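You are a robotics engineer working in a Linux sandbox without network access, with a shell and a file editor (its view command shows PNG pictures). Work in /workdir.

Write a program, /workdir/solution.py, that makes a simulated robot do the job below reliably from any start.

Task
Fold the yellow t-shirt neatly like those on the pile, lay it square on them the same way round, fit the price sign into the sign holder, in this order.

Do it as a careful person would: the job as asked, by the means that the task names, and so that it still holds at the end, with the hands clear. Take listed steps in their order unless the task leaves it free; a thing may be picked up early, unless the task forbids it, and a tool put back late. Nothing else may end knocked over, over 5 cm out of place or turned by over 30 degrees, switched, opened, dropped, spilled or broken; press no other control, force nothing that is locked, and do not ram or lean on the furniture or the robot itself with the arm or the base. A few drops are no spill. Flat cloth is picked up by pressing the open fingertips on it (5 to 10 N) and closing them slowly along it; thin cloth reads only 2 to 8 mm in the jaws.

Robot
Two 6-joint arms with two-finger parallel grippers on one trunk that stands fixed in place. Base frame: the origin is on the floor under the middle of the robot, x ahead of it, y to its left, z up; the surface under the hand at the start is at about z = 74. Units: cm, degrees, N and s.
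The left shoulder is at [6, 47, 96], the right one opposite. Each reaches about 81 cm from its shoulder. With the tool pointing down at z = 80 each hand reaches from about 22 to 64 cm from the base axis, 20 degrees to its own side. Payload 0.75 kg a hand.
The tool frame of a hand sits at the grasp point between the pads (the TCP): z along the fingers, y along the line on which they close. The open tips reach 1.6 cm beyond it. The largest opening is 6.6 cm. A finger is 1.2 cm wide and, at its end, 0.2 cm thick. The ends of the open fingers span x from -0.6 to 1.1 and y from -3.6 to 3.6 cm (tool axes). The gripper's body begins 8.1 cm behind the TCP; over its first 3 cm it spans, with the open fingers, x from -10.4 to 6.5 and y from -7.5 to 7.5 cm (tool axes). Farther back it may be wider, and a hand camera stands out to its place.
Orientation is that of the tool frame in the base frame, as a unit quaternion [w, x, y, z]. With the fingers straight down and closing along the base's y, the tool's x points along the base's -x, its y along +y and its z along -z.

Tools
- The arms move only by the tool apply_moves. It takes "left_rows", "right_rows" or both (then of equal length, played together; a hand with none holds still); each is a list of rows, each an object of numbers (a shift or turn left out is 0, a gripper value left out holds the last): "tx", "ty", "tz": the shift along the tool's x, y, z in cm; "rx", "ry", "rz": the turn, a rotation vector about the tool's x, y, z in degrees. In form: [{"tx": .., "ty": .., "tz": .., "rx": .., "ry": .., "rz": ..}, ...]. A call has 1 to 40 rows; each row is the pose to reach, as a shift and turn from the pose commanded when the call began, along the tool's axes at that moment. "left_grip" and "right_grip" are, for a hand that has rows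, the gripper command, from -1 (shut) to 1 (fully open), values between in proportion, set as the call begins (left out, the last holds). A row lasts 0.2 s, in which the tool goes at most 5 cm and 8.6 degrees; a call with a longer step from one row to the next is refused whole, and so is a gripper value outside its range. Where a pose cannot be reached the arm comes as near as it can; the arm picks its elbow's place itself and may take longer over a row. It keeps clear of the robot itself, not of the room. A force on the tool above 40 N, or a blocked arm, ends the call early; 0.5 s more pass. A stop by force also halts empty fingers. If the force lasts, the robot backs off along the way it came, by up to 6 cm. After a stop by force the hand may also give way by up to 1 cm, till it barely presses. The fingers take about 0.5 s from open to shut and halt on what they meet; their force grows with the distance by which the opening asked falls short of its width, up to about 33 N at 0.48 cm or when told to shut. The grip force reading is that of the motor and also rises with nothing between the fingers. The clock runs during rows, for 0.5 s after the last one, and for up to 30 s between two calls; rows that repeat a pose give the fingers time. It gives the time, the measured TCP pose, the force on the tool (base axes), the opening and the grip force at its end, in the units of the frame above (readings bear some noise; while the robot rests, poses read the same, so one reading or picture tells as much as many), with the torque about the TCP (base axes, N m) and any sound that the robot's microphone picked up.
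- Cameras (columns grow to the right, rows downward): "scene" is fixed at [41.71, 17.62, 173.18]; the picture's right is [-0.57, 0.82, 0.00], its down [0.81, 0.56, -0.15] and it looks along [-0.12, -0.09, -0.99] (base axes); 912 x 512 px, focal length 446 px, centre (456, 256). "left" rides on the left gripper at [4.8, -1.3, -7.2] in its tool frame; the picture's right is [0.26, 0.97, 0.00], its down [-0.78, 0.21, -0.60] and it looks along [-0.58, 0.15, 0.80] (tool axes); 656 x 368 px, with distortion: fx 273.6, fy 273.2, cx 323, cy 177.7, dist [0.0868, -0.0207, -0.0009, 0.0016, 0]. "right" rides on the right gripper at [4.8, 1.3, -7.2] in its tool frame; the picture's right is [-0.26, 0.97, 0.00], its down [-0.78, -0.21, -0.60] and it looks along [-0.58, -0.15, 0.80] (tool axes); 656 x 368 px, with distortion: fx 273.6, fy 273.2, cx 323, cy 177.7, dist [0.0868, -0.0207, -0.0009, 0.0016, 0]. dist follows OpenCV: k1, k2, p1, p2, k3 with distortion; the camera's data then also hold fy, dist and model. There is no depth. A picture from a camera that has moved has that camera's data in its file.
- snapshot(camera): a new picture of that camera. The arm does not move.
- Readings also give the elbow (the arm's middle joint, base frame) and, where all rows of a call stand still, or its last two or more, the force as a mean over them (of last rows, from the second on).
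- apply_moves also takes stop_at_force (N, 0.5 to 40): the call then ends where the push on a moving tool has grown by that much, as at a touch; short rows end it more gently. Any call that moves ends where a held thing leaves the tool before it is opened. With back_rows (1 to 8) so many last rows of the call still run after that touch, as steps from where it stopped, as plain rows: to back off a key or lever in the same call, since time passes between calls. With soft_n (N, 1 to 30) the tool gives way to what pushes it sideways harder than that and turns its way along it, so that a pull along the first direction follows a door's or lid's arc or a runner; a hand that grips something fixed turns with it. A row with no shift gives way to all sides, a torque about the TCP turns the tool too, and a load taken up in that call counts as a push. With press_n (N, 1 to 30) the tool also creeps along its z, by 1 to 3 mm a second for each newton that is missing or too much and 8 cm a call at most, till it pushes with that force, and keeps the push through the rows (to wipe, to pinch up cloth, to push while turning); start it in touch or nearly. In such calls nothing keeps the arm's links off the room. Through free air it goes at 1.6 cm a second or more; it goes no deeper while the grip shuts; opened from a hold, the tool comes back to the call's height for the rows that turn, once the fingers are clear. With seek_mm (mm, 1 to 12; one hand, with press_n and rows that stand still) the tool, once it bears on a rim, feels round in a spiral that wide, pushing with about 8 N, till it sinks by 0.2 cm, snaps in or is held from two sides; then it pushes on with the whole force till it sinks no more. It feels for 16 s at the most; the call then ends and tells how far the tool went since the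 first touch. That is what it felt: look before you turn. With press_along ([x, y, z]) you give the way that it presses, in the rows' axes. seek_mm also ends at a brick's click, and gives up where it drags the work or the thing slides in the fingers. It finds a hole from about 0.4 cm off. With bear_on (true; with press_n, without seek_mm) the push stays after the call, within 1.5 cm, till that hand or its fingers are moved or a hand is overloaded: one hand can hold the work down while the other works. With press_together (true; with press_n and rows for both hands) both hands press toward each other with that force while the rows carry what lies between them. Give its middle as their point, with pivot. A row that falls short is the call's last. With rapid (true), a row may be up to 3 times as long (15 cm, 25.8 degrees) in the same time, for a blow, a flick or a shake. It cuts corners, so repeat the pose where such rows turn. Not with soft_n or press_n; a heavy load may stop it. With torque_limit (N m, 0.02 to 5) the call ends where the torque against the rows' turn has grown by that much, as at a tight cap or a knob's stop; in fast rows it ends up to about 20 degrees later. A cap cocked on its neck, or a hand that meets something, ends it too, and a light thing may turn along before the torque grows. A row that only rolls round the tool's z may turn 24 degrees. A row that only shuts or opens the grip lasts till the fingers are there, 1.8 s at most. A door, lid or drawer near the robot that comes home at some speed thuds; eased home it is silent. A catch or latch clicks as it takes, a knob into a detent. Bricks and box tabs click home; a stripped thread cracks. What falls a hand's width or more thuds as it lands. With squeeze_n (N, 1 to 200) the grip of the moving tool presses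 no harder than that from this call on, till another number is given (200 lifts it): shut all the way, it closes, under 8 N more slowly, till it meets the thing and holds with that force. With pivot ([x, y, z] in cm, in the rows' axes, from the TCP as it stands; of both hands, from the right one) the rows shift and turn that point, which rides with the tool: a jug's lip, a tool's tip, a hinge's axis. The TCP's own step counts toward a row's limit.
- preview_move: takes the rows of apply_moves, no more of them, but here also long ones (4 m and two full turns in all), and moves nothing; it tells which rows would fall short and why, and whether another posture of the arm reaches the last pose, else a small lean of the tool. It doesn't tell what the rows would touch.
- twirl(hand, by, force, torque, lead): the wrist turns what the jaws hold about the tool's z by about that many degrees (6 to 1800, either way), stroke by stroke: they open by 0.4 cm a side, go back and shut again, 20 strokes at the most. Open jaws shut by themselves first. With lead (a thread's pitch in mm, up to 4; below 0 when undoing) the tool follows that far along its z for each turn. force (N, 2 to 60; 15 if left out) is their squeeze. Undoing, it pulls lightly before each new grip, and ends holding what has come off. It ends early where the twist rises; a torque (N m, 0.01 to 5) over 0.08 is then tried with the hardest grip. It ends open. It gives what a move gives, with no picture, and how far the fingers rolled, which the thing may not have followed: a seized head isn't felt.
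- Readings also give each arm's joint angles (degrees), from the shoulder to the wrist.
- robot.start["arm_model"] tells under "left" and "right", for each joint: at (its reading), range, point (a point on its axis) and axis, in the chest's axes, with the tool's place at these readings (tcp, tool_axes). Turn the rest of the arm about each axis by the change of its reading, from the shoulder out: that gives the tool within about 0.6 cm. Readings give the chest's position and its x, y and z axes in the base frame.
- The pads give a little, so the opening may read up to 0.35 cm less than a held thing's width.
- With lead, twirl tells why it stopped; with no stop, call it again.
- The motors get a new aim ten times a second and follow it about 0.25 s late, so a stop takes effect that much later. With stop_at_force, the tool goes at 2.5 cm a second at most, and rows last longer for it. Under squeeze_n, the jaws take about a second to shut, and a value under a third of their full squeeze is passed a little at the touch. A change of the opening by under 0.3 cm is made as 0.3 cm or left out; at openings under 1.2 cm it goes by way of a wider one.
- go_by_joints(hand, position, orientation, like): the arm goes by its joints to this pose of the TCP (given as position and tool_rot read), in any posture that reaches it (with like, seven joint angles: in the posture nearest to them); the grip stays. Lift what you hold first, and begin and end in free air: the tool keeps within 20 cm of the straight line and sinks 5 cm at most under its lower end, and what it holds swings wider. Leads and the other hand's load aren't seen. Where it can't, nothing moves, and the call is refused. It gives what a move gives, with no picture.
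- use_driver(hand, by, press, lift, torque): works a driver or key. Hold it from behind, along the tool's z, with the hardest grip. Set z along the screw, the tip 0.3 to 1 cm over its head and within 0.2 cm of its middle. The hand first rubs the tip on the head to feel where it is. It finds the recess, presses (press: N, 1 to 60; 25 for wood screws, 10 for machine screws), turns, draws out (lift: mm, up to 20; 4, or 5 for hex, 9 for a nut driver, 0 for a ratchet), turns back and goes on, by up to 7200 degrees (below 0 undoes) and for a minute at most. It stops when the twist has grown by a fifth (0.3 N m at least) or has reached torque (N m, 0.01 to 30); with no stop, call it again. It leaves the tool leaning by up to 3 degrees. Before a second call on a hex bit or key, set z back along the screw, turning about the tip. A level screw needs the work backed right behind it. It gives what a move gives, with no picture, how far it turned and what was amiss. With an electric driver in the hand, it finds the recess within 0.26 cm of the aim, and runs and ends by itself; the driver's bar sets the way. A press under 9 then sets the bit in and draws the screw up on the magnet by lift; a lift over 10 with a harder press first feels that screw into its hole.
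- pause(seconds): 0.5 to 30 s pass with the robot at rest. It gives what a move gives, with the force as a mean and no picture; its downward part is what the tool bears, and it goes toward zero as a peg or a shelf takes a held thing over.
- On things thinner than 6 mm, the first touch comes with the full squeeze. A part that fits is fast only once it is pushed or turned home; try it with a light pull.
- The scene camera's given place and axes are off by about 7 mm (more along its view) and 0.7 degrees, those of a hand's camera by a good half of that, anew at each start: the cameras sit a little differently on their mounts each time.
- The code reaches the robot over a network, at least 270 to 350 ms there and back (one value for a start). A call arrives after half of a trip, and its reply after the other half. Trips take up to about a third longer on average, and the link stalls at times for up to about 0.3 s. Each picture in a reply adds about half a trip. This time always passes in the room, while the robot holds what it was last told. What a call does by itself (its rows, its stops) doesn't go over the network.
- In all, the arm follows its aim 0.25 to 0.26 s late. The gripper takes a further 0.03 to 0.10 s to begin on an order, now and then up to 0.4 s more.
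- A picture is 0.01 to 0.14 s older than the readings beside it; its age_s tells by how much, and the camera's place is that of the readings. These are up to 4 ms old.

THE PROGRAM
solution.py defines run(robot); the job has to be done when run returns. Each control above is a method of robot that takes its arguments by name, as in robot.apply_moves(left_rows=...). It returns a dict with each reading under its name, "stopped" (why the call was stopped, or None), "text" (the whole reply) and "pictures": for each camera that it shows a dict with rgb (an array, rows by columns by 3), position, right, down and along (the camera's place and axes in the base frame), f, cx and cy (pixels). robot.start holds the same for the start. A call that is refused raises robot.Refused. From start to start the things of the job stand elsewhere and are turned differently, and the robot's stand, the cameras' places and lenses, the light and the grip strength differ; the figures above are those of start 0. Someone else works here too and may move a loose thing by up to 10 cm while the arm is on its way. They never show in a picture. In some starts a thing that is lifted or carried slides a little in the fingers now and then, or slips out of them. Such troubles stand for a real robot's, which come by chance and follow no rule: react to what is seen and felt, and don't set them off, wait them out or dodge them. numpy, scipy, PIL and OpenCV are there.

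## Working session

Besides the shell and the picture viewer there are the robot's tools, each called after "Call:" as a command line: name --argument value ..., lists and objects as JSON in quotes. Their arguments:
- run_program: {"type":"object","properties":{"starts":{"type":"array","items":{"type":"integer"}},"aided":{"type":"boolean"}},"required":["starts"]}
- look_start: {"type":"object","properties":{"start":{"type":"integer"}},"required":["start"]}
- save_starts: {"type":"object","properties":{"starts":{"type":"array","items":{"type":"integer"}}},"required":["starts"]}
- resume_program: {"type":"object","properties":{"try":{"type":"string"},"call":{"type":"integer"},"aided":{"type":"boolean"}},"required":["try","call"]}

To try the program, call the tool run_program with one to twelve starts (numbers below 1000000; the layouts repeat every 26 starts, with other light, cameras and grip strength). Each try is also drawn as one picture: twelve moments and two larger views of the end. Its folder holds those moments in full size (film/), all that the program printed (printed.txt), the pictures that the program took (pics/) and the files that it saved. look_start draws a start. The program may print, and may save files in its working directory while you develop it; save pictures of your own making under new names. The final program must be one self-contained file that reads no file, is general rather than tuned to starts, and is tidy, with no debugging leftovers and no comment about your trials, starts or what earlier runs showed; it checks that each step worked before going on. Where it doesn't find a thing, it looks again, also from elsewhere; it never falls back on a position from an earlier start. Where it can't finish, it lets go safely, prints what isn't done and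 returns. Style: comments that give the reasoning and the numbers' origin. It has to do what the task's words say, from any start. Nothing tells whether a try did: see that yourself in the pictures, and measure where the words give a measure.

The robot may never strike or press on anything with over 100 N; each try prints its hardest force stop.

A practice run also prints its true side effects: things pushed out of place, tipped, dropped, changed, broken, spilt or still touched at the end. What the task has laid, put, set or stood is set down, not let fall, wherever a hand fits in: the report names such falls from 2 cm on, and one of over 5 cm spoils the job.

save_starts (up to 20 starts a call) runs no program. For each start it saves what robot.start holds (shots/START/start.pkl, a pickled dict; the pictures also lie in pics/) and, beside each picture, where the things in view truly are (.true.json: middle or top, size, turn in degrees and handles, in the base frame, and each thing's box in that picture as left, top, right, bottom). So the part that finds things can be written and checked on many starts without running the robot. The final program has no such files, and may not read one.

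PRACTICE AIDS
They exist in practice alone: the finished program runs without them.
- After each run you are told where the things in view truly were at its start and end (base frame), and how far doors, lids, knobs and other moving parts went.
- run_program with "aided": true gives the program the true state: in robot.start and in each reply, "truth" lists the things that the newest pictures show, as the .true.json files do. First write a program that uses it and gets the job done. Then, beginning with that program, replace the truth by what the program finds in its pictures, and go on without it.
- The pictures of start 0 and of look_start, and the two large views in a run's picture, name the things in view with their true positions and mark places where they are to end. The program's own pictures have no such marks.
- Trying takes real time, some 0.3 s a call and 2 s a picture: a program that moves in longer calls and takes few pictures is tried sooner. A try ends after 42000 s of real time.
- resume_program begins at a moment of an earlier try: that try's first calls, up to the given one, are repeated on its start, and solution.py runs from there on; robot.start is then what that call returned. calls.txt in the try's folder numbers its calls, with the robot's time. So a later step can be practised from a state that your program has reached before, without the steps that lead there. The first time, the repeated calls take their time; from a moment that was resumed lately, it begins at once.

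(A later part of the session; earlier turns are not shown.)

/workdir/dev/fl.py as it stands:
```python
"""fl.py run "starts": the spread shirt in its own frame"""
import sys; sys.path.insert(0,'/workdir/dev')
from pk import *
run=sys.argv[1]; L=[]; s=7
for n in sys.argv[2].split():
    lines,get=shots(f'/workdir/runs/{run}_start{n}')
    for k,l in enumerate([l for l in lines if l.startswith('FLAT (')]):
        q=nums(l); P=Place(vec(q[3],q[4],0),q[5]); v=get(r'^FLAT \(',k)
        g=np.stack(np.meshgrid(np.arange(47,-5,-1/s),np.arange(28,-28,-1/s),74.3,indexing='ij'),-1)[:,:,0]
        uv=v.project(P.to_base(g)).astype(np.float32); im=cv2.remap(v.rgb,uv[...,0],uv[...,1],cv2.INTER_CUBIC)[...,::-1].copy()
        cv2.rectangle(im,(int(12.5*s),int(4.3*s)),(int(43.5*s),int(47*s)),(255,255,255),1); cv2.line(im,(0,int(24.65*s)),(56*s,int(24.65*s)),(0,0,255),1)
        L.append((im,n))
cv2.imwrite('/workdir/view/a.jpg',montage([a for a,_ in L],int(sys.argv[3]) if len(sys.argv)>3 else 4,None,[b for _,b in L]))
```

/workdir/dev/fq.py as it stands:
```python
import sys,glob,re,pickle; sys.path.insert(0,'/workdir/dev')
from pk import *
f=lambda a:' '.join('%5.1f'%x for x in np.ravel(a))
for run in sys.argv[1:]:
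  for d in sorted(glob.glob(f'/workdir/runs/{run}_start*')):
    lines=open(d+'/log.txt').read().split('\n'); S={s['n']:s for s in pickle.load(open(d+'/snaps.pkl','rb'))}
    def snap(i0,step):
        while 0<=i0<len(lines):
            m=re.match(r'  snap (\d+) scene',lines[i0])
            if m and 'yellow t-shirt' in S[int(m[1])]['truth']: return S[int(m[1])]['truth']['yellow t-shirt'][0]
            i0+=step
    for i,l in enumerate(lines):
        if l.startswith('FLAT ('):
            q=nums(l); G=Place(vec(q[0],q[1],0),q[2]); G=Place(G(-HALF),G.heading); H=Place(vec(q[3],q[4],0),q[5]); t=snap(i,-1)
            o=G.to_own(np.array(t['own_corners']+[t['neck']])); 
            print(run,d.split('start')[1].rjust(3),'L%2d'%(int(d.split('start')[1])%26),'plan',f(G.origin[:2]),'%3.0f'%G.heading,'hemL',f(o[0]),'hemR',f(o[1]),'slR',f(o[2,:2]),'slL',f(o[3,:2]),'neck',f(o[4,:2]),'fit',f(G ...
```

```bash
cd /workdir; cat src/p3.py | sed -n 261,450p; cat src/p4.py
```

```text
                found.append((contrast + 0.3 * on_table, len(found), place))
    return max(found)[2] if found else None


def find_holder(view):
    brown = ndimage.binary_opening(Chart.of(view, "holder", HOLDER_TOP) > 0.5) & table_top(view, HOLDER_TOP)
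    brown &= distance("right", Chart.POINTS) < 85
    blobs = [blob for blob in Chart.blobs(brown, 8) if len(blob) * Chart.STEP ** 2 < 70]
    found = best_small_thing(view, [HOLDER_LOOK], blobs, 0.4)
    return found and Place(found.origin, nearest_turn(found.heading, 90))


def fit_closely(view, near, *looks):
    """A small thing near that place in a hand camera's picture: its place and the look that fits
    it best, or twice None. Its size there tells how far behind its given place the camera is."""
    found = []
    for look in looks:
        turns = range(-30, 46, 15) if look is FALLEN_SIGN_LOOK else [0]
        guesses = [Place(near(ahead, left), near.heading + turn)
                   for ahead, left, turn in combinations(range(-2, 3), np.arange(-2, 2.1, 0.5), turns)]
        for back in np.arange(-1, 3.1, 0.5):
            moved = copy.copy(view)
            moved.position = view.position - back * view.axes[2]
            place = fit(moved, look, guesses, (0.6, 0.3, 0.15))
            seen, contrast = look[0].match(moved, place, 0.3)
            if seen > 0.5 and contrast > 0.28:
                found.append((contrast, len(found), place, look))
    log('CLOSE', [(round(float(f[0]), 2), f[1], f[2], looks.index(f[3])) for f in sorted(found)[-1:]])  #DEV
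    return max(found)[2:] if found else (None, None)


def top_edge(view, lying):
    """The fallen sign's place, headed to its top edge: its pale text lies nearer to that."""
    own = combinations(*[np.arange(-2.1, 2.11, 0.05)] * 2, [TABLE + SIGN_THICK])
    light = np.nan_to_num(view.sample("light", lying.to_base(own)), nan=-9)
    text = own[light > (np.median(light) + np.percentile(light, 98)) / 2].mean(0)
    log('TEXT', lying, text)  #DEV
    return Place(lying.origin, lying.heading + nearest_turn(0, heading_of(text), 90))


def find_sign(view, holder):
    """The place of the sign, standing or fallen; None if it isn't seen."""
    dark = (Chart.of(view, "sign", TABLE + 4) > 0.5) & ndimage.binary_erosion(table_top(view, TABLE + 4), iterations=2)
    dark &= (holder.outside(Chart.POINTS, HOLDER_LONG, HOLDER_WIDE) > 0) & (distance("right", Chart.POINTS) < 85)
    blobs = [blob for blob in Chart.blobs(ndimage.binary_opening(dark), 2.5) if len(blob) * Chart.STEP ** 2 < 45]
    found = best_small_thing(view, [SIGN_LOOK, FALLEN_SIGN_LOOK], blobs, 0.35)
    return found and Place(found.origin, nearest_turn(found.heading, holder.heading))


def find_pile(view, near=None):
    """The pile's place, collar ahead: anywhere, or within 12 cm of where it was."""
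    cloth = ndimage.binary_fill_holes(Chart.of(view, "cloth", PILE_TOP) > 0.5)
    spots = Chart.POINTS[::8, ::8][ndimage.binary_dilation(cloth, iterations=16)[::8, ::8]]
    headings = range(-180, 180, 12) if near is None else near.heading + np.arange(-36, 37, 12)
    suns = [blob.mean(0) for blob in Chart.blobs(Chart.of(view, "sun", PILE_TOP) > 0.5, 2) if len(blob) < 300]
    guesses = [Place(sun + way(heading) + 2.35 * way(heading + 90), heading) for sun in suns for heading in headings]
    guesses += [Place(spot, heading) for spot in spots for heading in headings if abs(wrap(heading)) < 50]
    guesses = [guess for guess in guesses if near is None or np.linalg.norm(guess.origin - near.origin) < 12]
    if not guesses:
        return None
    place = fit(view, PILE_LOOK, guesses, (2, 1, 0.5))
    seen, contrast = PILE_LOOK[0].match(view, place, 1)
    log('   FIND PILE', place, seen, contrast)  #DEV
    return place if seen > 0.3 and contrast > 0.4 else None


class Likeness:
    """How the pile with the shirt on it looked at a known place, to find it again after a push."""
    POINTS = combinations(np.arange(-15, 15.1, 0.5), np.arange(-13, 13.1, 0.5), [STACK_TOP - 0.5])

    def __init__(self, view, place):
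        self.colours = self.read(view, place)

    def read(self, view, place):
        return np.array([view.sample(colour, place.to_base(self.POINTS)) for colour in ("cloth", "sun", "mountain")])

    def misfit(self, view, x):
        errors = np.sum((self.read(view, Place(x, x[2])) - self.colours) ** 2 * vec(1, 3, 3)[:, None], 0)
        return 1.0 if np.isnan(errors).mean() > 0.65 else np.nanmean(errors)

    def find(self, view, near):
        guesses = ([*guess.origin[:2], guess.heading] for guess in around(near, 12, 18))
        best = min((descend(lambda x: self.misfit(view, x), x, (1, 1, 4))
                    for x in sorted(guesses, key=lambda x: self.misfit(view, x))[:4]), key=lambda result: result.fun)
        log('   LIKENESS', best.x, best.fun)  #DEV
        return Place(best.x, best.x[2]) if best.fun < 0.12 else None


def around(place, spread, turn):
    """Places within that many cm and degrees of a place."""
    steps = np.arange(-spread, spread + 0.1, 2)
    return [Place(place(ahead, left), place.heading + angle)
            for ahead in steps for left in steps for angle in np.arange(-turn, turn + 0.1, 6)]


def loose_cloth(view, pile):
    """The points of the table that the loose shirt covers in the picture, or None."""
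    cloth = ndimage.binary_opening(ndimage.binary_fill_holes(Chart.of(view, "cloth", TABLE) > 0.5), iterations=2)
    hidden = np.zeros(cloth.shape, np.uint8)
    corners = np.pad(box(PILE_LONG + 2, PILE_WIDE + 2), ((0, 0), (0, 1)))
    rays = np.vstack([pile.to_base(corners + UP * z) for z in (TABLE, PILE_TOP)]) - view.position
    shadow = view.position + rays * (TABLE - view.position[2]) / rays[:, 2:]
    cv2.fillConvexPoly(hidden, cv2.convexHull(Chart.cells(shadow)[:, ::-1].copy()), 1)
    blobs = Chart.blobs(cloth & (hidden == 0) & table_top(view), 25)
    return blobs[0] if blobs else None


def sleeve_ends(cloth, skew=0.0):
    """The right and the left sleeve's end: the two points of the cloth that lie farthest apart.

    With a skew, the right one is the outermost in a direction turned by that angle.
    """
    hull = cloth[cv2.convexHull(cloth[:, :2].astype(np.float32), returnPoints=False).ravel()]
    gaps = np.linalg.norm(hull[:, None] - hull, axis=-1)
    right, left = sorted(hull[list(np.unravel_index(gaps.argmax(), gaps.shape))], key=lambda end: end[1])
    return hull[(hull @ way(heading_of(right - left) + skew)).argmax()], left


def whole_in_view(view, cloth):
    return all(view.sees(cloth + way(heading) * 1.5 + UP * TABLE).all() for heading in (0, 90, 180, 270))


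def blob_near(view, colour, z, point, radius):
    """The largest patch of a colour whose middle is near a point, or None."""
    blobs = Chart.blobs(Chart.of(view, colour, z) > 0.5, 2)
    return next((blob for blob in blobs if np.linalg.norm(blob.mean(0) - at(point, 0)) < radius), None)


def find_flat(view, guess):
    """The middle of the line for the cross fold, if the shirt lies spread out about there."""
    hem = fit(view, FLAT_LOOK, around(Place(guess(-HALF), guess.heading), 8, 18), (2, 1, 0.5))
    seen, contrast = FLAT_LOOK[0].match(view, hem, 1)
    mountain = blob_near(view, "mountain", TABLE + 1, hem(27, 2.5), 7)
    covered = 1 - np.mean(view.sample("table", hem.to_base(combinations((8, 16, 24, 27), range(-10, 11, 5), [TABLE]))) > 0.5)
    log('FLAT', guess, hem, seen, contrast, covered, None if mountain is None else np.percentile(hem.to_own(mountain)[:, :2], [5, 50], axis=0).ravel())  #DEV
    if seen < 0.5 or contrast < 0.4 or covered < 0.9:
        return None
    if mountain is None:
        # The shoulders, which were not held up, may lie flopped over the print. A shirt that is
        # rolled up hides it too, but is short and lies askew.
        line = Place(hem(HALF), hem.heading)
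        return line if guess.to_own(line.origin)[0] < 5.5 and guess.gap(line)[1] < 14 else None
    # The mountain's foot is 25.5 cm from the hem, unless the hem is tucked under.
    tucked = 25.5 - np.percentile(hem.to_own(mountain)[:, 0], 5)
    return Place(hem(HALF - tucked * (tucked > 1.5)), hem.heading)


def find_doubled(view, guess):
    """The middle of the fold, if the shirt lies doubled about there."""
    chest = fit(view, DOUBLED_LOOK, around(guess, 4, 12), (2, 1, 0.5))
    # The fold lies about half as askew as the print.
    heading = guess.heading + 0.6 * (chest.heading - guess.heading)
    fold = Place(chest(NECK - 14) - way(heading) * (NECK - 14), heading)
    seen, contrast = DOUBLED_LOOK[1].match(view, chest, 1)
    log('DOUBLED', guess, fold, guess.to_own(fold.origin)[:2], chest.heading - guess.heading, seen, contrast)  #DEV
    return fold if seen > 0.5 and contrast > 0.3 and guess.gap(fold)[0] < 4 else None


def find_collar(view, near, z):
    """The middle of the neck, near that place, or None. The collar's seam shows as a dark line:
    part of an ellipse, whose lowest point is 6.8 cm from the neck."""
    angles = np.radians(np.arange(-68, 41, 3))
    lines = np.array([np.stack([2.7 - (9.5 + out) * np.cos(angles), (6.7 + out) * np.sin(angles), np.full(len(angles), z)], -1)
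                      for out in (-0.45, 0, 0.45)])

    def darkness(place):
        inner, seam, outer = view.sample("light", place.to_base(lines))
        return np.nan_to_num(np.clip(np.minimum(inner, outer) - seam, -0.04, 0.08)).mean()

    neck = max((Place(near(*shift), near.heading) for shift in combinations(*[np.arange(-3, 3.1, 0.2)] * 2)), key=darkness)
    log('COLLAR', near.to_own(neck.origin)[:2], round(darkness(neck), 3))  #DEV
    return neck if darkness(neck) > 0.03 else None


def packet_is_neat(view, pile):
    """Whether the print is on top as on the pile, and no cloth juts out beyond the pile's box."""
    chest = fit(view, PACKET_LOOK, around(pile, 4, 12), (2, 1, 0.5))
    seen, contrast = PACKET_LOOK[1].match(view, chest, 1)
    cloth = blob_near(view, "cloth", PILE_TOP + 1, pile.origin, 10)
    if cloth is None or seen < 0.5 or contrast < 0.25:
        return False
    juts = np.percentile(pile.outside(cloth, PILE_LONG, PILE_WIDE), 99.7)
    log('PACKET', pile.to_own(chest.origin)[:2], chest.heading - pile.heading, contrast, juts)  #DEV
    return pile.near(chest, 3.5, 15) and abs(pile.to_own(chest.origin)[1]) < 2.5 and juts < 2.5


# ---------------------------------------------------------------- planning

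RUN_UP = 2.8                    # a push starts this far from the pile, clear of the shirt's edge


def offsets(heading, aheads, lefts):
    """Offsets in a thing's frame as an array that can be added to many origins at once."""
    points = [way(heading) * ahead + way(heading + 90) * left for ahead in aheads for left in lefts]
    return np.reshape(points, (len(points), -1, 3))


def rotated(points, headings):
    return way(headings) * points[..., :1] + way(headings + 90) * points[..., 1:2]


def follow(pile, contacts, shifts, inertia):
    """The pile's origins and headings at five stages, as a point of it is moved by each shift.

    Moved off its middle it swings round; inertia (cm2) tells how little, as measured.
    """
    headings, stages = np.full(len(shifts), pile.heading), []
    for share in np.linspace(0.2, 1, 5):
        levers = rotated(contacts, headings)
        headings = headings + np.degrees(np.cross(levers, shifts / 5)[:, 2] / (inertia + np.sum(levers ** 2, 1)))
        stages.append((pile.to_base(contacts) + shifts * share - rotated(contacts, headings), headings))
    return stages


class Stroke(NamedTuple):
    """A straight move of one hand that takes the pile along, to that place."""
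    hand: str
    start: np.ndarray
    shift: np.ndarray
    heading: float
    pile: Place


class Room:
    """The table and what stands on it: tells where the shirt can be laid and pinched."""
    GRID = np.stack(np.meshgrid(np.arange(20.0, 72), np.arange(-25.0, 52), 0.0, indexing="ij"), -1).reshape(-1, 3)

    def __init__(self, view, holder, sign, pile):
        self.holder, self.sign, self.pile = holder, sign, pile
        table = table_top(view)
        self.edge = Chart.POINTS[table][:, 0].min()
        self.unseen = ~view.sees(Chart.POINTS + UP * TABLE)
        self.off_table = ~table & ~self.unseen
        cloth = ndimage.binary_dilation(ndimage.binary_fill_holes(Chart.of(view, "cloth", TABLE) > 0.5), iterations=8)
        clutter = table & ~cloth & (Chart.of(view, "table", TABLE) < 0.3) & (self.to_pile(Chart.POINTS) > 2)
        clutter &= (self.to_holder(Chart.POINTS) > 3) & (self.to_sign(Chart.POINTS) > 4)
        clutter = ndimage.binary_opening(clutter, iterations=5)
        self.gaps = ndimage.distance_transform_edt(~clutter) * Chart.STEP if clutter.any() else np.full(table.shape, 99.0)

    def with_things(self, **places):
        room = copy.copy(self)
        vars(room).update(places)
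        return room

    def to_pile(self, points):
        return self.pile.outside(points, PILE_LONG, PILE_WIDE)

    def to_holder(self, points):
        return self.holder.outside(points, HOLDER_LONG, HOLDER_WIDE)

    def to_sign(self, points):
        return np.linalg.norm((points - self.sign.origin)[..., :2], axis=-1) - SIGN_WIDE / 2

    def to_clutter(self, points):
        return Chart.read(self.gaps, points)

    def height(self, points, margin=0.0):
        """The top of whatever is at these points, or within the margin of them."""
        return np.select([self.to_clutter(points) <= margin, self.to_sign(points) < margin,
                          self.to_pile(points) < margin, self.to_holder(points) < margin],
                         [TABLE + 10, TABLE + SIGN_HIGH, PILE_TOP, HOLDER_TOP], TABLE)

    def pinch_room(self, hand, points):
        """The room to spare (cm) for a pinch at these points; below 0 there is none."""
        surface = np.where(self.to_pile(points) < 0, PILE_TOP, TABLE)
        out = distance(hand, points)
        back = (SHOULDER[hand] - points) * vec(1, 1, 0) / out[..., None]
        best = -9.0
        for tilt in (0, 20, 30, 40, 47):
            sin, cos = np.sin(np.radians(tilt)), np.cos(np.radians(tilt))
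            z = surface + TIP * cos + 0.5 * sin
            spare = reach(z, tilt) + TIP * sin - out - 1.3
            for behind in (8.1, 11.1):            # the gripper's body, 6.5 cm deep, must clear things
                under = points + back * ((behind + TIP) * sin + 6.5 * cos)
                spare = np.where(z + behind * cos - 6.5 * sin < self.height(under, 2.5) + 1, -9, spare)
            best = np.maximum(best, spare)
        return np.minimum.reduce([best, np.abs(self.to_pile(points)) - 3.5, self.to_holder(points) - 4.5,
                                  self.to_sign(points) - 8, self.to_clutter(points) - 6,
                                  points[..., 0] - self.edge - 3, out - 24])

    def heap_place(self):
        """Where the heap's right sleeve should be pinched, with the heap to the left of it."""
        body = self.GRID + offsets(0, (-7, 7), (7, 14, 21))
        spare = np.minimum.reduce([self.pinch_room("right", self.GRID), self.pinch_room("left", self.GRID + way(80) * 21),
                                   self.to_pile(self.GRID) - 3.5, self.to_pile(body).min(0),
                                   self.to_holder(body).min(0), body[..., 0].min(0) - self.edge])
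        cost = np.linalg.norm(self.GRID - vec(self.edge + 12, 14, 0), axis=1) - 5 * np.minimum(spare, 3)
        return self.GRID[(cost + 30 * Chart.read(self.unseen, body).mean(0)).argmin()]

    def flat_place(self):
        """The cost of the best place for the spread shirt, and that place: the middle of its hem."""
        right_room = np.minimum(self.pinch_room("right", self.GRID), self.to_pile(self.GRID) - 3.5)
        seams, right_room, options = self.GRID[right_room > -2], right_room[right_room > -2], []
        for heading in range(-75, 21, 5):
            u, v = way(heading), way(heading + 90)
            hem = seams + v * SEAM - u * HALF
            hands = hem + u * SPREAD_FROM[0] + v * SPREAD_FROM[1]
            body = hem + offsets(heading, (0, 7, 14, 22), (-16, -8, 0, 8, 16))
            overhang = self.edge - body[..., 0].min(0)
            spare = np.minimum.reduce([
                right_room, self.pinch_room("left", seams + 2 * SEAM * v), self.to_pile(body).min(0) - 1,
                self.to_holder(body).min(0) - 1, 8 - overhang, hem[:, 0] - self.edge - 3, body[..., 0].min(0) - 22,
                self.to_clutter(hem + offsets(heading, (0, 16, 32), (-20, 0, 20))).min(0) - 2,
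                self.to_sign(hands + offsets(heading, (22, 31), (-SLEEVE, -10, 0))).min(0) - 7,
                reach(108) - 1 - distance("right", hands - 3 * u - SLEEVE * v),
                reach(82) - distance("left", hands + 30 * u + SLEEVE * v)])
            cost = (-3 * np.minimum(spare, 2.5) - 10 * np.minimum(spare, 0) + 0.5 * np.maximum(overhang, 0) + 3 * np.maximum(overhang - 3, 0)
                    + 6 * Chart.read(self.unseen, body).mean(0) + abs(heading) / 30)
            options.append((cost.min(), heading, Place(hem[cost.argmin()], heading)))
        return min(options)[::2]

    def doubled_cost(self):
        """How near the doubled shirt comes to other things as it is laid on the pile."""
        swept = Place(self.pile(*DOUBLED), self.pile.heading).to_base(combinations((-2, 8, 16, 24), range(-24, 25, 4), [0]))
        return 3 * max(3 - self.to_sign(swept).min(), 0) + max(1 - self.to_clutter(swept).min(), 0)

    @staticmethod
    def lay_cost(origins, headings):
        """How ill the hands would reach a pile at these places, to lay the shirt on it."""
        def spare(hand, ahead, left, longest):
            return longest - distance(hand, origins + rotated(vec(DOUBLED[0] + ahead, left), headings))

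        spares = [spare("left", TRAIL, DOUBLED[1] + SEAM, reach(101)), spare("right", TRAIL, DOUBLED[1] - SEAM, reach(104))]
        for hand, along in (("right", FAR_PINCH), ("left", NEAR_PINCH)):
            spares += [spare(hand, along, -6.5, reach(83, 55)), spare(hand, along, 9.6, reach(94)), spare(hand, along, -6, reach(115))]
        # An arm that comes along the crease is in the other hand's way.
        crossing = bearing("right", origins + rotated(vec(6, -CREASE), headings)) - headings
        least = np.minimum.reduce(spares)
        return np.maximum(1.5 - least, 0) + 6 * np.maximum(-least, 0) + np.maximum(22 - crossing, 0) ** 2 / 20

    def keeps_clear(self, stages):
        """Whether the pile passes these stages without meeting anything or leaving the table."""
        def gaps(origins, headings):
            rim = origins + np.vstack([offsets(headings, np.linspace(-11.4, 11.4, 9), (-9.4, 9.4)),
                                       offsets(headings, (-11.4, 11.4), np.linspace(-7, 7, 7))])
            return np.minimum.reduce([self.to_holder(rim), self.to_sign(rim) - 2, self.to_clutter(rim) - 1]).min(0)

        least = min(0.6, gaps(self.pile.origin, self.pile.heading)[0])
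        origins, headings = stages[-1]
        on_table = ~Chart.read(self.off_table, origins + offsets(headings, (-8, 8), (-6, 6))).any(0)
        return on_table & np.all([gaps(*stage) >= least for stage in stages], 0)

    def push_home(self, home):
        """The push on a side of the pile that brings it nearest to its home, or None.

        The fingers slide along a side with little friction, so pushes are square to it and short.
        """
        normals, asides, lengths = combinations((0, -90, 90), np.arange(-7, 7.1, 1), range(2, 8)).T
        inward, levers = self.pile.heading + normals, way(normals + 90) * asides[:, None]
        starts = self.pile.to_base(levers - way(normals) * vec(PILE_LONG, PILE_WIDE, 0) / 2)
        shifts = way(inward) * lengths[:, None]
        stages = follow(self.pile, levers, shifts, 75)
        origins, headings = stages[-1]
        misses = np.hypot(np.linalg.norm(origins - home.origin, axis=1), wrap(headings - home.heading) / 6)
        free, options = self.keeps_clear(stages), []
        for hand in HANDS:
            # The gripper's body clears the packet if it points at the side to within 35 degrees.
            tool = inward + np.clip(wrap(bearing(hand, starts) - inward), -35, 35)
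            behind = starts - RUN_UP * way(inward) - way(tool) * vec(0, 2, 5, 9)[:, None, None]
            good = free & (distance(hand, starts + shifts - 15 * way(tool)) < 57.5) & (np.abs(wrap(tool - bearing(hand, starts))) < 45)
            good &= (self.to_holder(behind[:2]).min(0) > 1.8) & (self.to_sign(behind).min(0) > 5) & (self.to_clutter(behind).min(0) > 6)
            cost = np.where(good, misses + np.abs(asides) / 10, np.inf)
            k = cost.argmin()
            options.append((cost[k], Stroke(hand, starts[k], shifts[k], tool[k], Place(origins[k], headings[k]))))
        cost, stroke = min(options, key=lambda option: option[0])
        return stroke if cost < np.hypot(*home.gap(self.pile) / vec(1, 6)) - 0.3 else None

    def return_cost(self, home):
        """Grows with the number of pushes that take the pile home from here."""
        room = self
        for count in range(5):
            if home.near(room.pile, *MAY_STAY):
                return 1.2 * count
            stroke = room.push_home(home)
            if stroke is None:
                break
            room = room.with_things(pile=stroke.pile)
        return 8 if home.near(room.pile, 4.2, 25) else 30

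    def cost(self, home):
        """How hard the job is with the pile where it stands."""
        return self.lay_cost(self.pile.origin, self.pile.heading) + self.flat_place()[0] + self.doubled_cost() + self.return_cost(home)

    def plan(self, home, drags=2):
        """The cost of the best plan with up to so many drags of the pile, and its first drag or None."""
        table = combinations(range(-6, 7, 3), (-5, -2.5, 0, 2.5, 5), [0], np.arange(-18, 5, 1.5), np.arange(-21, 19, 1.5), [0])
        contacts, shifts = table[:, :3], table[:, 3:]
        stages, starts = follow(self.pile, contacts, shifts, 144), self.pile.to_base(contacts)
        origins, headings = stages[-1]
        outs = np.array([np.maximum(distance(hand, starts), distance(hand, starts + shifts)) for hand in HANDS])
        away = np.maximum(np.linalg.norm(origins - home.origin, axis=1) / MAY_STAY[0], np.abs(wrap(headings - home.heading)) / MAY_STAY[1])
        effort = (2 + 0.2 * np.linalg.norm(shifts, axis=1) + 0.15 * np.linalg.norm(contacts, axis=1) + 1.5 * (away > 0.85)
                  + 2 * np.maximum(outs.min(0) - 72, 0) + 99 * (outs.min(0) > reach(PILE_TOP + TIP, 47) + 0.3) + 99 * ~self.keeps_clear(stages))
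        costs, strokes = effort + self.lay_cost(origins, headings), []
        for _ in range(6):
            k = costs.argmin()
            hand = HANDS[outs[:, k].argmin()]
            strokes.append((effort[k], Stroke(hand, starts[k], shifts[k], bearing(hand, starts[k]), Place(origins[k], headings[k]))))
            costs[np.linalg.norm(origins - origins[k], axis=1) < 3] = np.inf
        plans = [(self.cost(home), None)] + [(cost + self.with_things(pile=stroke.pile).cost(home), stroke) for cost, stroke in strokes]
        if drags > 1 and min(plan[0] for plan in plans) > 12:
            plans += [(cost + self.with_things(pile=stroke.pile).plan(home, 1)[0], stroke) for cost, stroke in strokes]
        return min(plans, key=lambda plan: plan[0])

    def ease(self, pose):
        """The room to spare (cm; 10 degrees count as 1) for the right hand in a pose near the table."""
        point, turn = pose
        spare, bend = posture("right", point, turn)
        body = point + turn.apply(combinations((-10.4, -2, 6.5), (-7.5, 0, 7.5), [-8.1]))
        tops = np.where(self.to_pile(body) < 1, STACK_TOP, self.with_things(sign=self.pile).height(body, 1))
        twist = wrap(heading_of(turn.apply([0, 1, 0])) - 90 - bearing("right", point))
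        return min(spare - 0.5, (bend - 20) / 10, (114 - bend) / 10, (160 - abs(twist)) / 10,
                   distance("right", point - HAND * turn.apply(UP)) - 22, (body[:, 2] - tops).min() - 0.5)

    def sign_aside(self):
        """A place for the sign that is out of the way: at the table's edge, to the holder's right."""
        return Place(vec(self.edge + 4.5, self.holder.origin[1] - 12, 0), self.holder.heading)
```

```bash
cd /workdir; python3 dev/fl.py 039 "104 107 112 117 120 121 122 123 125 127 129 135" 5; cp view/a.jpg view/b.jpg; python3 dev/dv.py "039:107 039:112 039:117 039:120 039:121 039:122 039:123 039:125 039:127 039:135" 11 4; python3 dev/fq.py 039; python3 dev/dq.py 039
```

```text
039 104 L 0 plan  34.9  36.9 -40 hemL  -0.2  15.4  74.4 hemR  -2.2 -15.5  73.3 slR  26.5 -24.9 slL  29.9  22.5 neck  22.0  -0.3 fit  -2.1  -0.6  -3 1.00 0.68 1.00  26.1   1.6
039 107 L 3 plan  42.6  34.1 -55 hemL   2.2  16.7  74.2 hemR  -0.8 -13.7  75.0 slR  27.6 -23.1 slL  31.6  20.7 neck  25.1   0.0 fit   0.7   2.0  -5 1.00 0.82 1.00  26.0   2.4
039 112 L 8 plan  30.8  25.6 -20 hemL   0.5  11.9  74.2 hemR   1.8 -19.1  74.7 slR  27.4 -25.4 slL  31.6  20.1 neck  23.2  -2.4 fit   0.6  -4.6   2 0.72 0.77 1.00  26.1   1.0
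039 112 L 8 plan  30.8  25.6 -20 hemL   0.3  13.2  74.2 hemR   1.4 -18.2  74.6 slR  28.4 -24.6 slL  30.0  19.9 neck  20.1  -2.9 fit   0.3  -3.7   2 0.68 0.82 1.00  26.5   1.3
039 117 L13 plan  42.9  35.1 -60 hemL   1.4  15.5  74.2 hemR  -1.3 -15.3  75.0 slR  28.4 -26.1 slL  32.5  19.6 neck  22.8  -2.0 fit  -0.8  -0.3  -5 1.00 0.67 1.00  26.5   1.2
039 120 L16 plan  30.8  30.6 -20 hemL   0.4  15.8  74.2 hemR  -1.0 -15.6  74.9 slR  26.9 -23.6 slL  30.9  19.8 neck  23.5  -0.5 fit  -1.4   0.5  -2 1.00 0.66 1.00  26.1   0.2
039 120 L16 plan  30.8  30.6 -20 hemL   0.5  17.8  74.2 hemR  -1.8 -13.8  74.5 slR  26.7 -21.8 slL  29.5  20.4 neck  19.6  -0.5 fit  -1.9   1.2  -3 1.00 0.66 1.00  26.2   1.4
039 121 L17 plan  45.6  36.1 -55 hemL   0.4  16.4  74.2 hemR  -2.2 -14.1  74.3 slR  26.6 -25.2 slL  32.0  21.1 neck  23.1  -1.0 fit  -1.2   2.5  -6 1.00 0.68 1.00  25.9   0.3
039 122 L18 plan  45.9  37.1 -60 hemL   0.4  10.4  74.2 hemR  -2.1 -13.2  69.3 slR  27.3 -25.4 slL  30.2  21.9 neck  20.3  -1.1 fit  -3.8  -0.5  -2 1.00 0.47 1.00  25.8   0.1
039 123 L19 plan  42.3  32.9 -50 hemL   2.5  15.4  74.2 hemR  -0.6 -14.7  74.8 slR  27.8 -24.6 slL  32.6  18.9 neck  24.1  -0.3 fit   3.5  -0.6  -6 0.59 0.48 1.00  22.9   1.5
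039 125 L21 plan  41.9  37.1 -60 hemL   0.7  15.4  74.2 hemR  -1.4 -15.3  74.3 slR  27.8 -25.7 slL  32.7  22.0 neck  23.7  -1.0 fit  -0.9  -0.2  -3 1.00 0.77 1.00  25.3   1.0
039 127 L23 plan  42.9  31.9 -40 hemL   1.0  15.1  74.5 hemR  -0.3 -14.9  72.5 slR  26.6 -24.9 slL  31.8  21.7 neck  23.3  -0.9 fit   0.4   0.6  -4 1.00 0.63 1.00  25.7   0.3
039 129 L25 plan  44.1  32.5 -45 hemL   2.5  15.2  74.2 hemR   1.6 -14.8  75.0 slR  29.0 -22.6 slL  32.4  19.5 neck  29.6  -1.8 fit   2.0   0.6  -2 1.00 0.86 1.00  25.8   2.2
039 135 L 5 plan  43.1  33.5 -45 hemL  -0.0  14.3  74.2 hemR  -0.6 -16.9  75.0 slR  27.6 -24.7 slL  29.3  19.4 neck  20.2  -2.4 fit  -0.6  -0.4  -0 0.99 0.67 1.00  25.7  -0.1
039 107 D hemL   8.1  19.2 hemR   9.8 -10.2 slL  -2.4  22.2 neck   9.0   4.5 q -11.1 -11.5 -11.5  19.1 | K NL -12.6   8.0 FL   8.8   7.9 NR -10.2 neck   8.8   0.6 hemL   5.8 slL  -2.7 1 3.5 7
039 112 D hemL   8.1  19.9 hemR   9.1 -10.3 slL  -0.0  27.3 neck   9.3   5.8 q -11.4 -10.7  -8.8  23.7 | K NL -13.4   7.4 FL   8.2  10.1 NR  -9.1 neck   9.0   1.3 hemL   7.5 slL  -2.9 2 2.7 10
039 117 D hemL   7.8  20.3 hemR  10.3 -10.1 slL   1.1  23.0 neck   8.9   3.7 q -11.2 -11.6 -11.5  19.2 | K NL -11.3   6.5 FL   8.3   9.4 NR  -9.9 neck   8.8  -1.4 hemL   8.1 slL  -1.3 2 2.4 -12
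039 120 D hemL   6.1  11.8 hemR   8.8 -10.7 slL   2.7  22.5 neck  10.8   3.3 q -10.6 -11.1  -9.8  18.9 | K NL  -9.1   7.1 FL  12.0   8.9 NR -10.0 neck  11.9  -1.1 hemL  11.3 slL   4.1 3 2.4 0
039 121 D hemL   7.6  17.5 hemR   8.8 -10.3 slL  -0.4  20.4 neck   9.1   2.8 q -11.8 -11.7 -11.7  17.5 | K NL -11.7  10.3 FL   8.9  10.7 NR -10.2 neck   9.0   1.2 hemL   8.3 slL  -2.1 3 2.5 -7
039 122 D hemL   8.9  17.7 hemR   9.4 -10.9 slL   2.0  19.1 neck   8.2   2.9 q  -9.5 -14.4 -11.1  17.4 | K NL  -9.6  11.5 FL  10.7   9.9 NR -10.6 neck   8.9  -0.2 hemL   9.9 slL   1.3 1 3.5 2
039 123 D hemL   5.1  10.3 hemR  10.1  -9.1 slL   1.0  22.5 neck   8.9   2.9 q -11.5 -10.9  -9.3  16.8 | K NL -11.9   8.5 FL  11.9   7.8 NR -10.8 neck  10.3  -0.6 hemL   7.7 slL  -1.7 1 3.7 6
039 125 D hemL   8.9  19.0 hemR   9.1 -11.2 slL   0.7  26.1 neck   9.4   3.8 q -11.7 -11.1 -10.7  19.1 | K NL -13.5   8.8 FL   6.7  10.2 NR -11.2 neck   8.9  -0.8 hemL   5.8 slL  -0.1 2 2.3 -6
039 127 D hemL   8.3  18.3 hemR   9.9  -9.8 slL   2.3  20.6 neck   8.4   4.3 q -11.2 -11.9 -11.1  17.0 | K NL -12.0   8.5 FL   9.9  10.8 NR  -9.8 neck   8.9   0.9 hemL   9.3 slL   1.9 1 2.9 -3
039 135 D hemL   7.9  18.7 hemR  10.1  -9.8 slL  -2.3  23.1 neck   9.8   3.8 q -10.7 -10.8 -11.3  17.3 | K NL  -8.6   9.7 FL   7.9  10.1 NR -11.4 neck  10.9  -0.0 hemL   6.6 slL  -2.3 1 2.2 -5
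```

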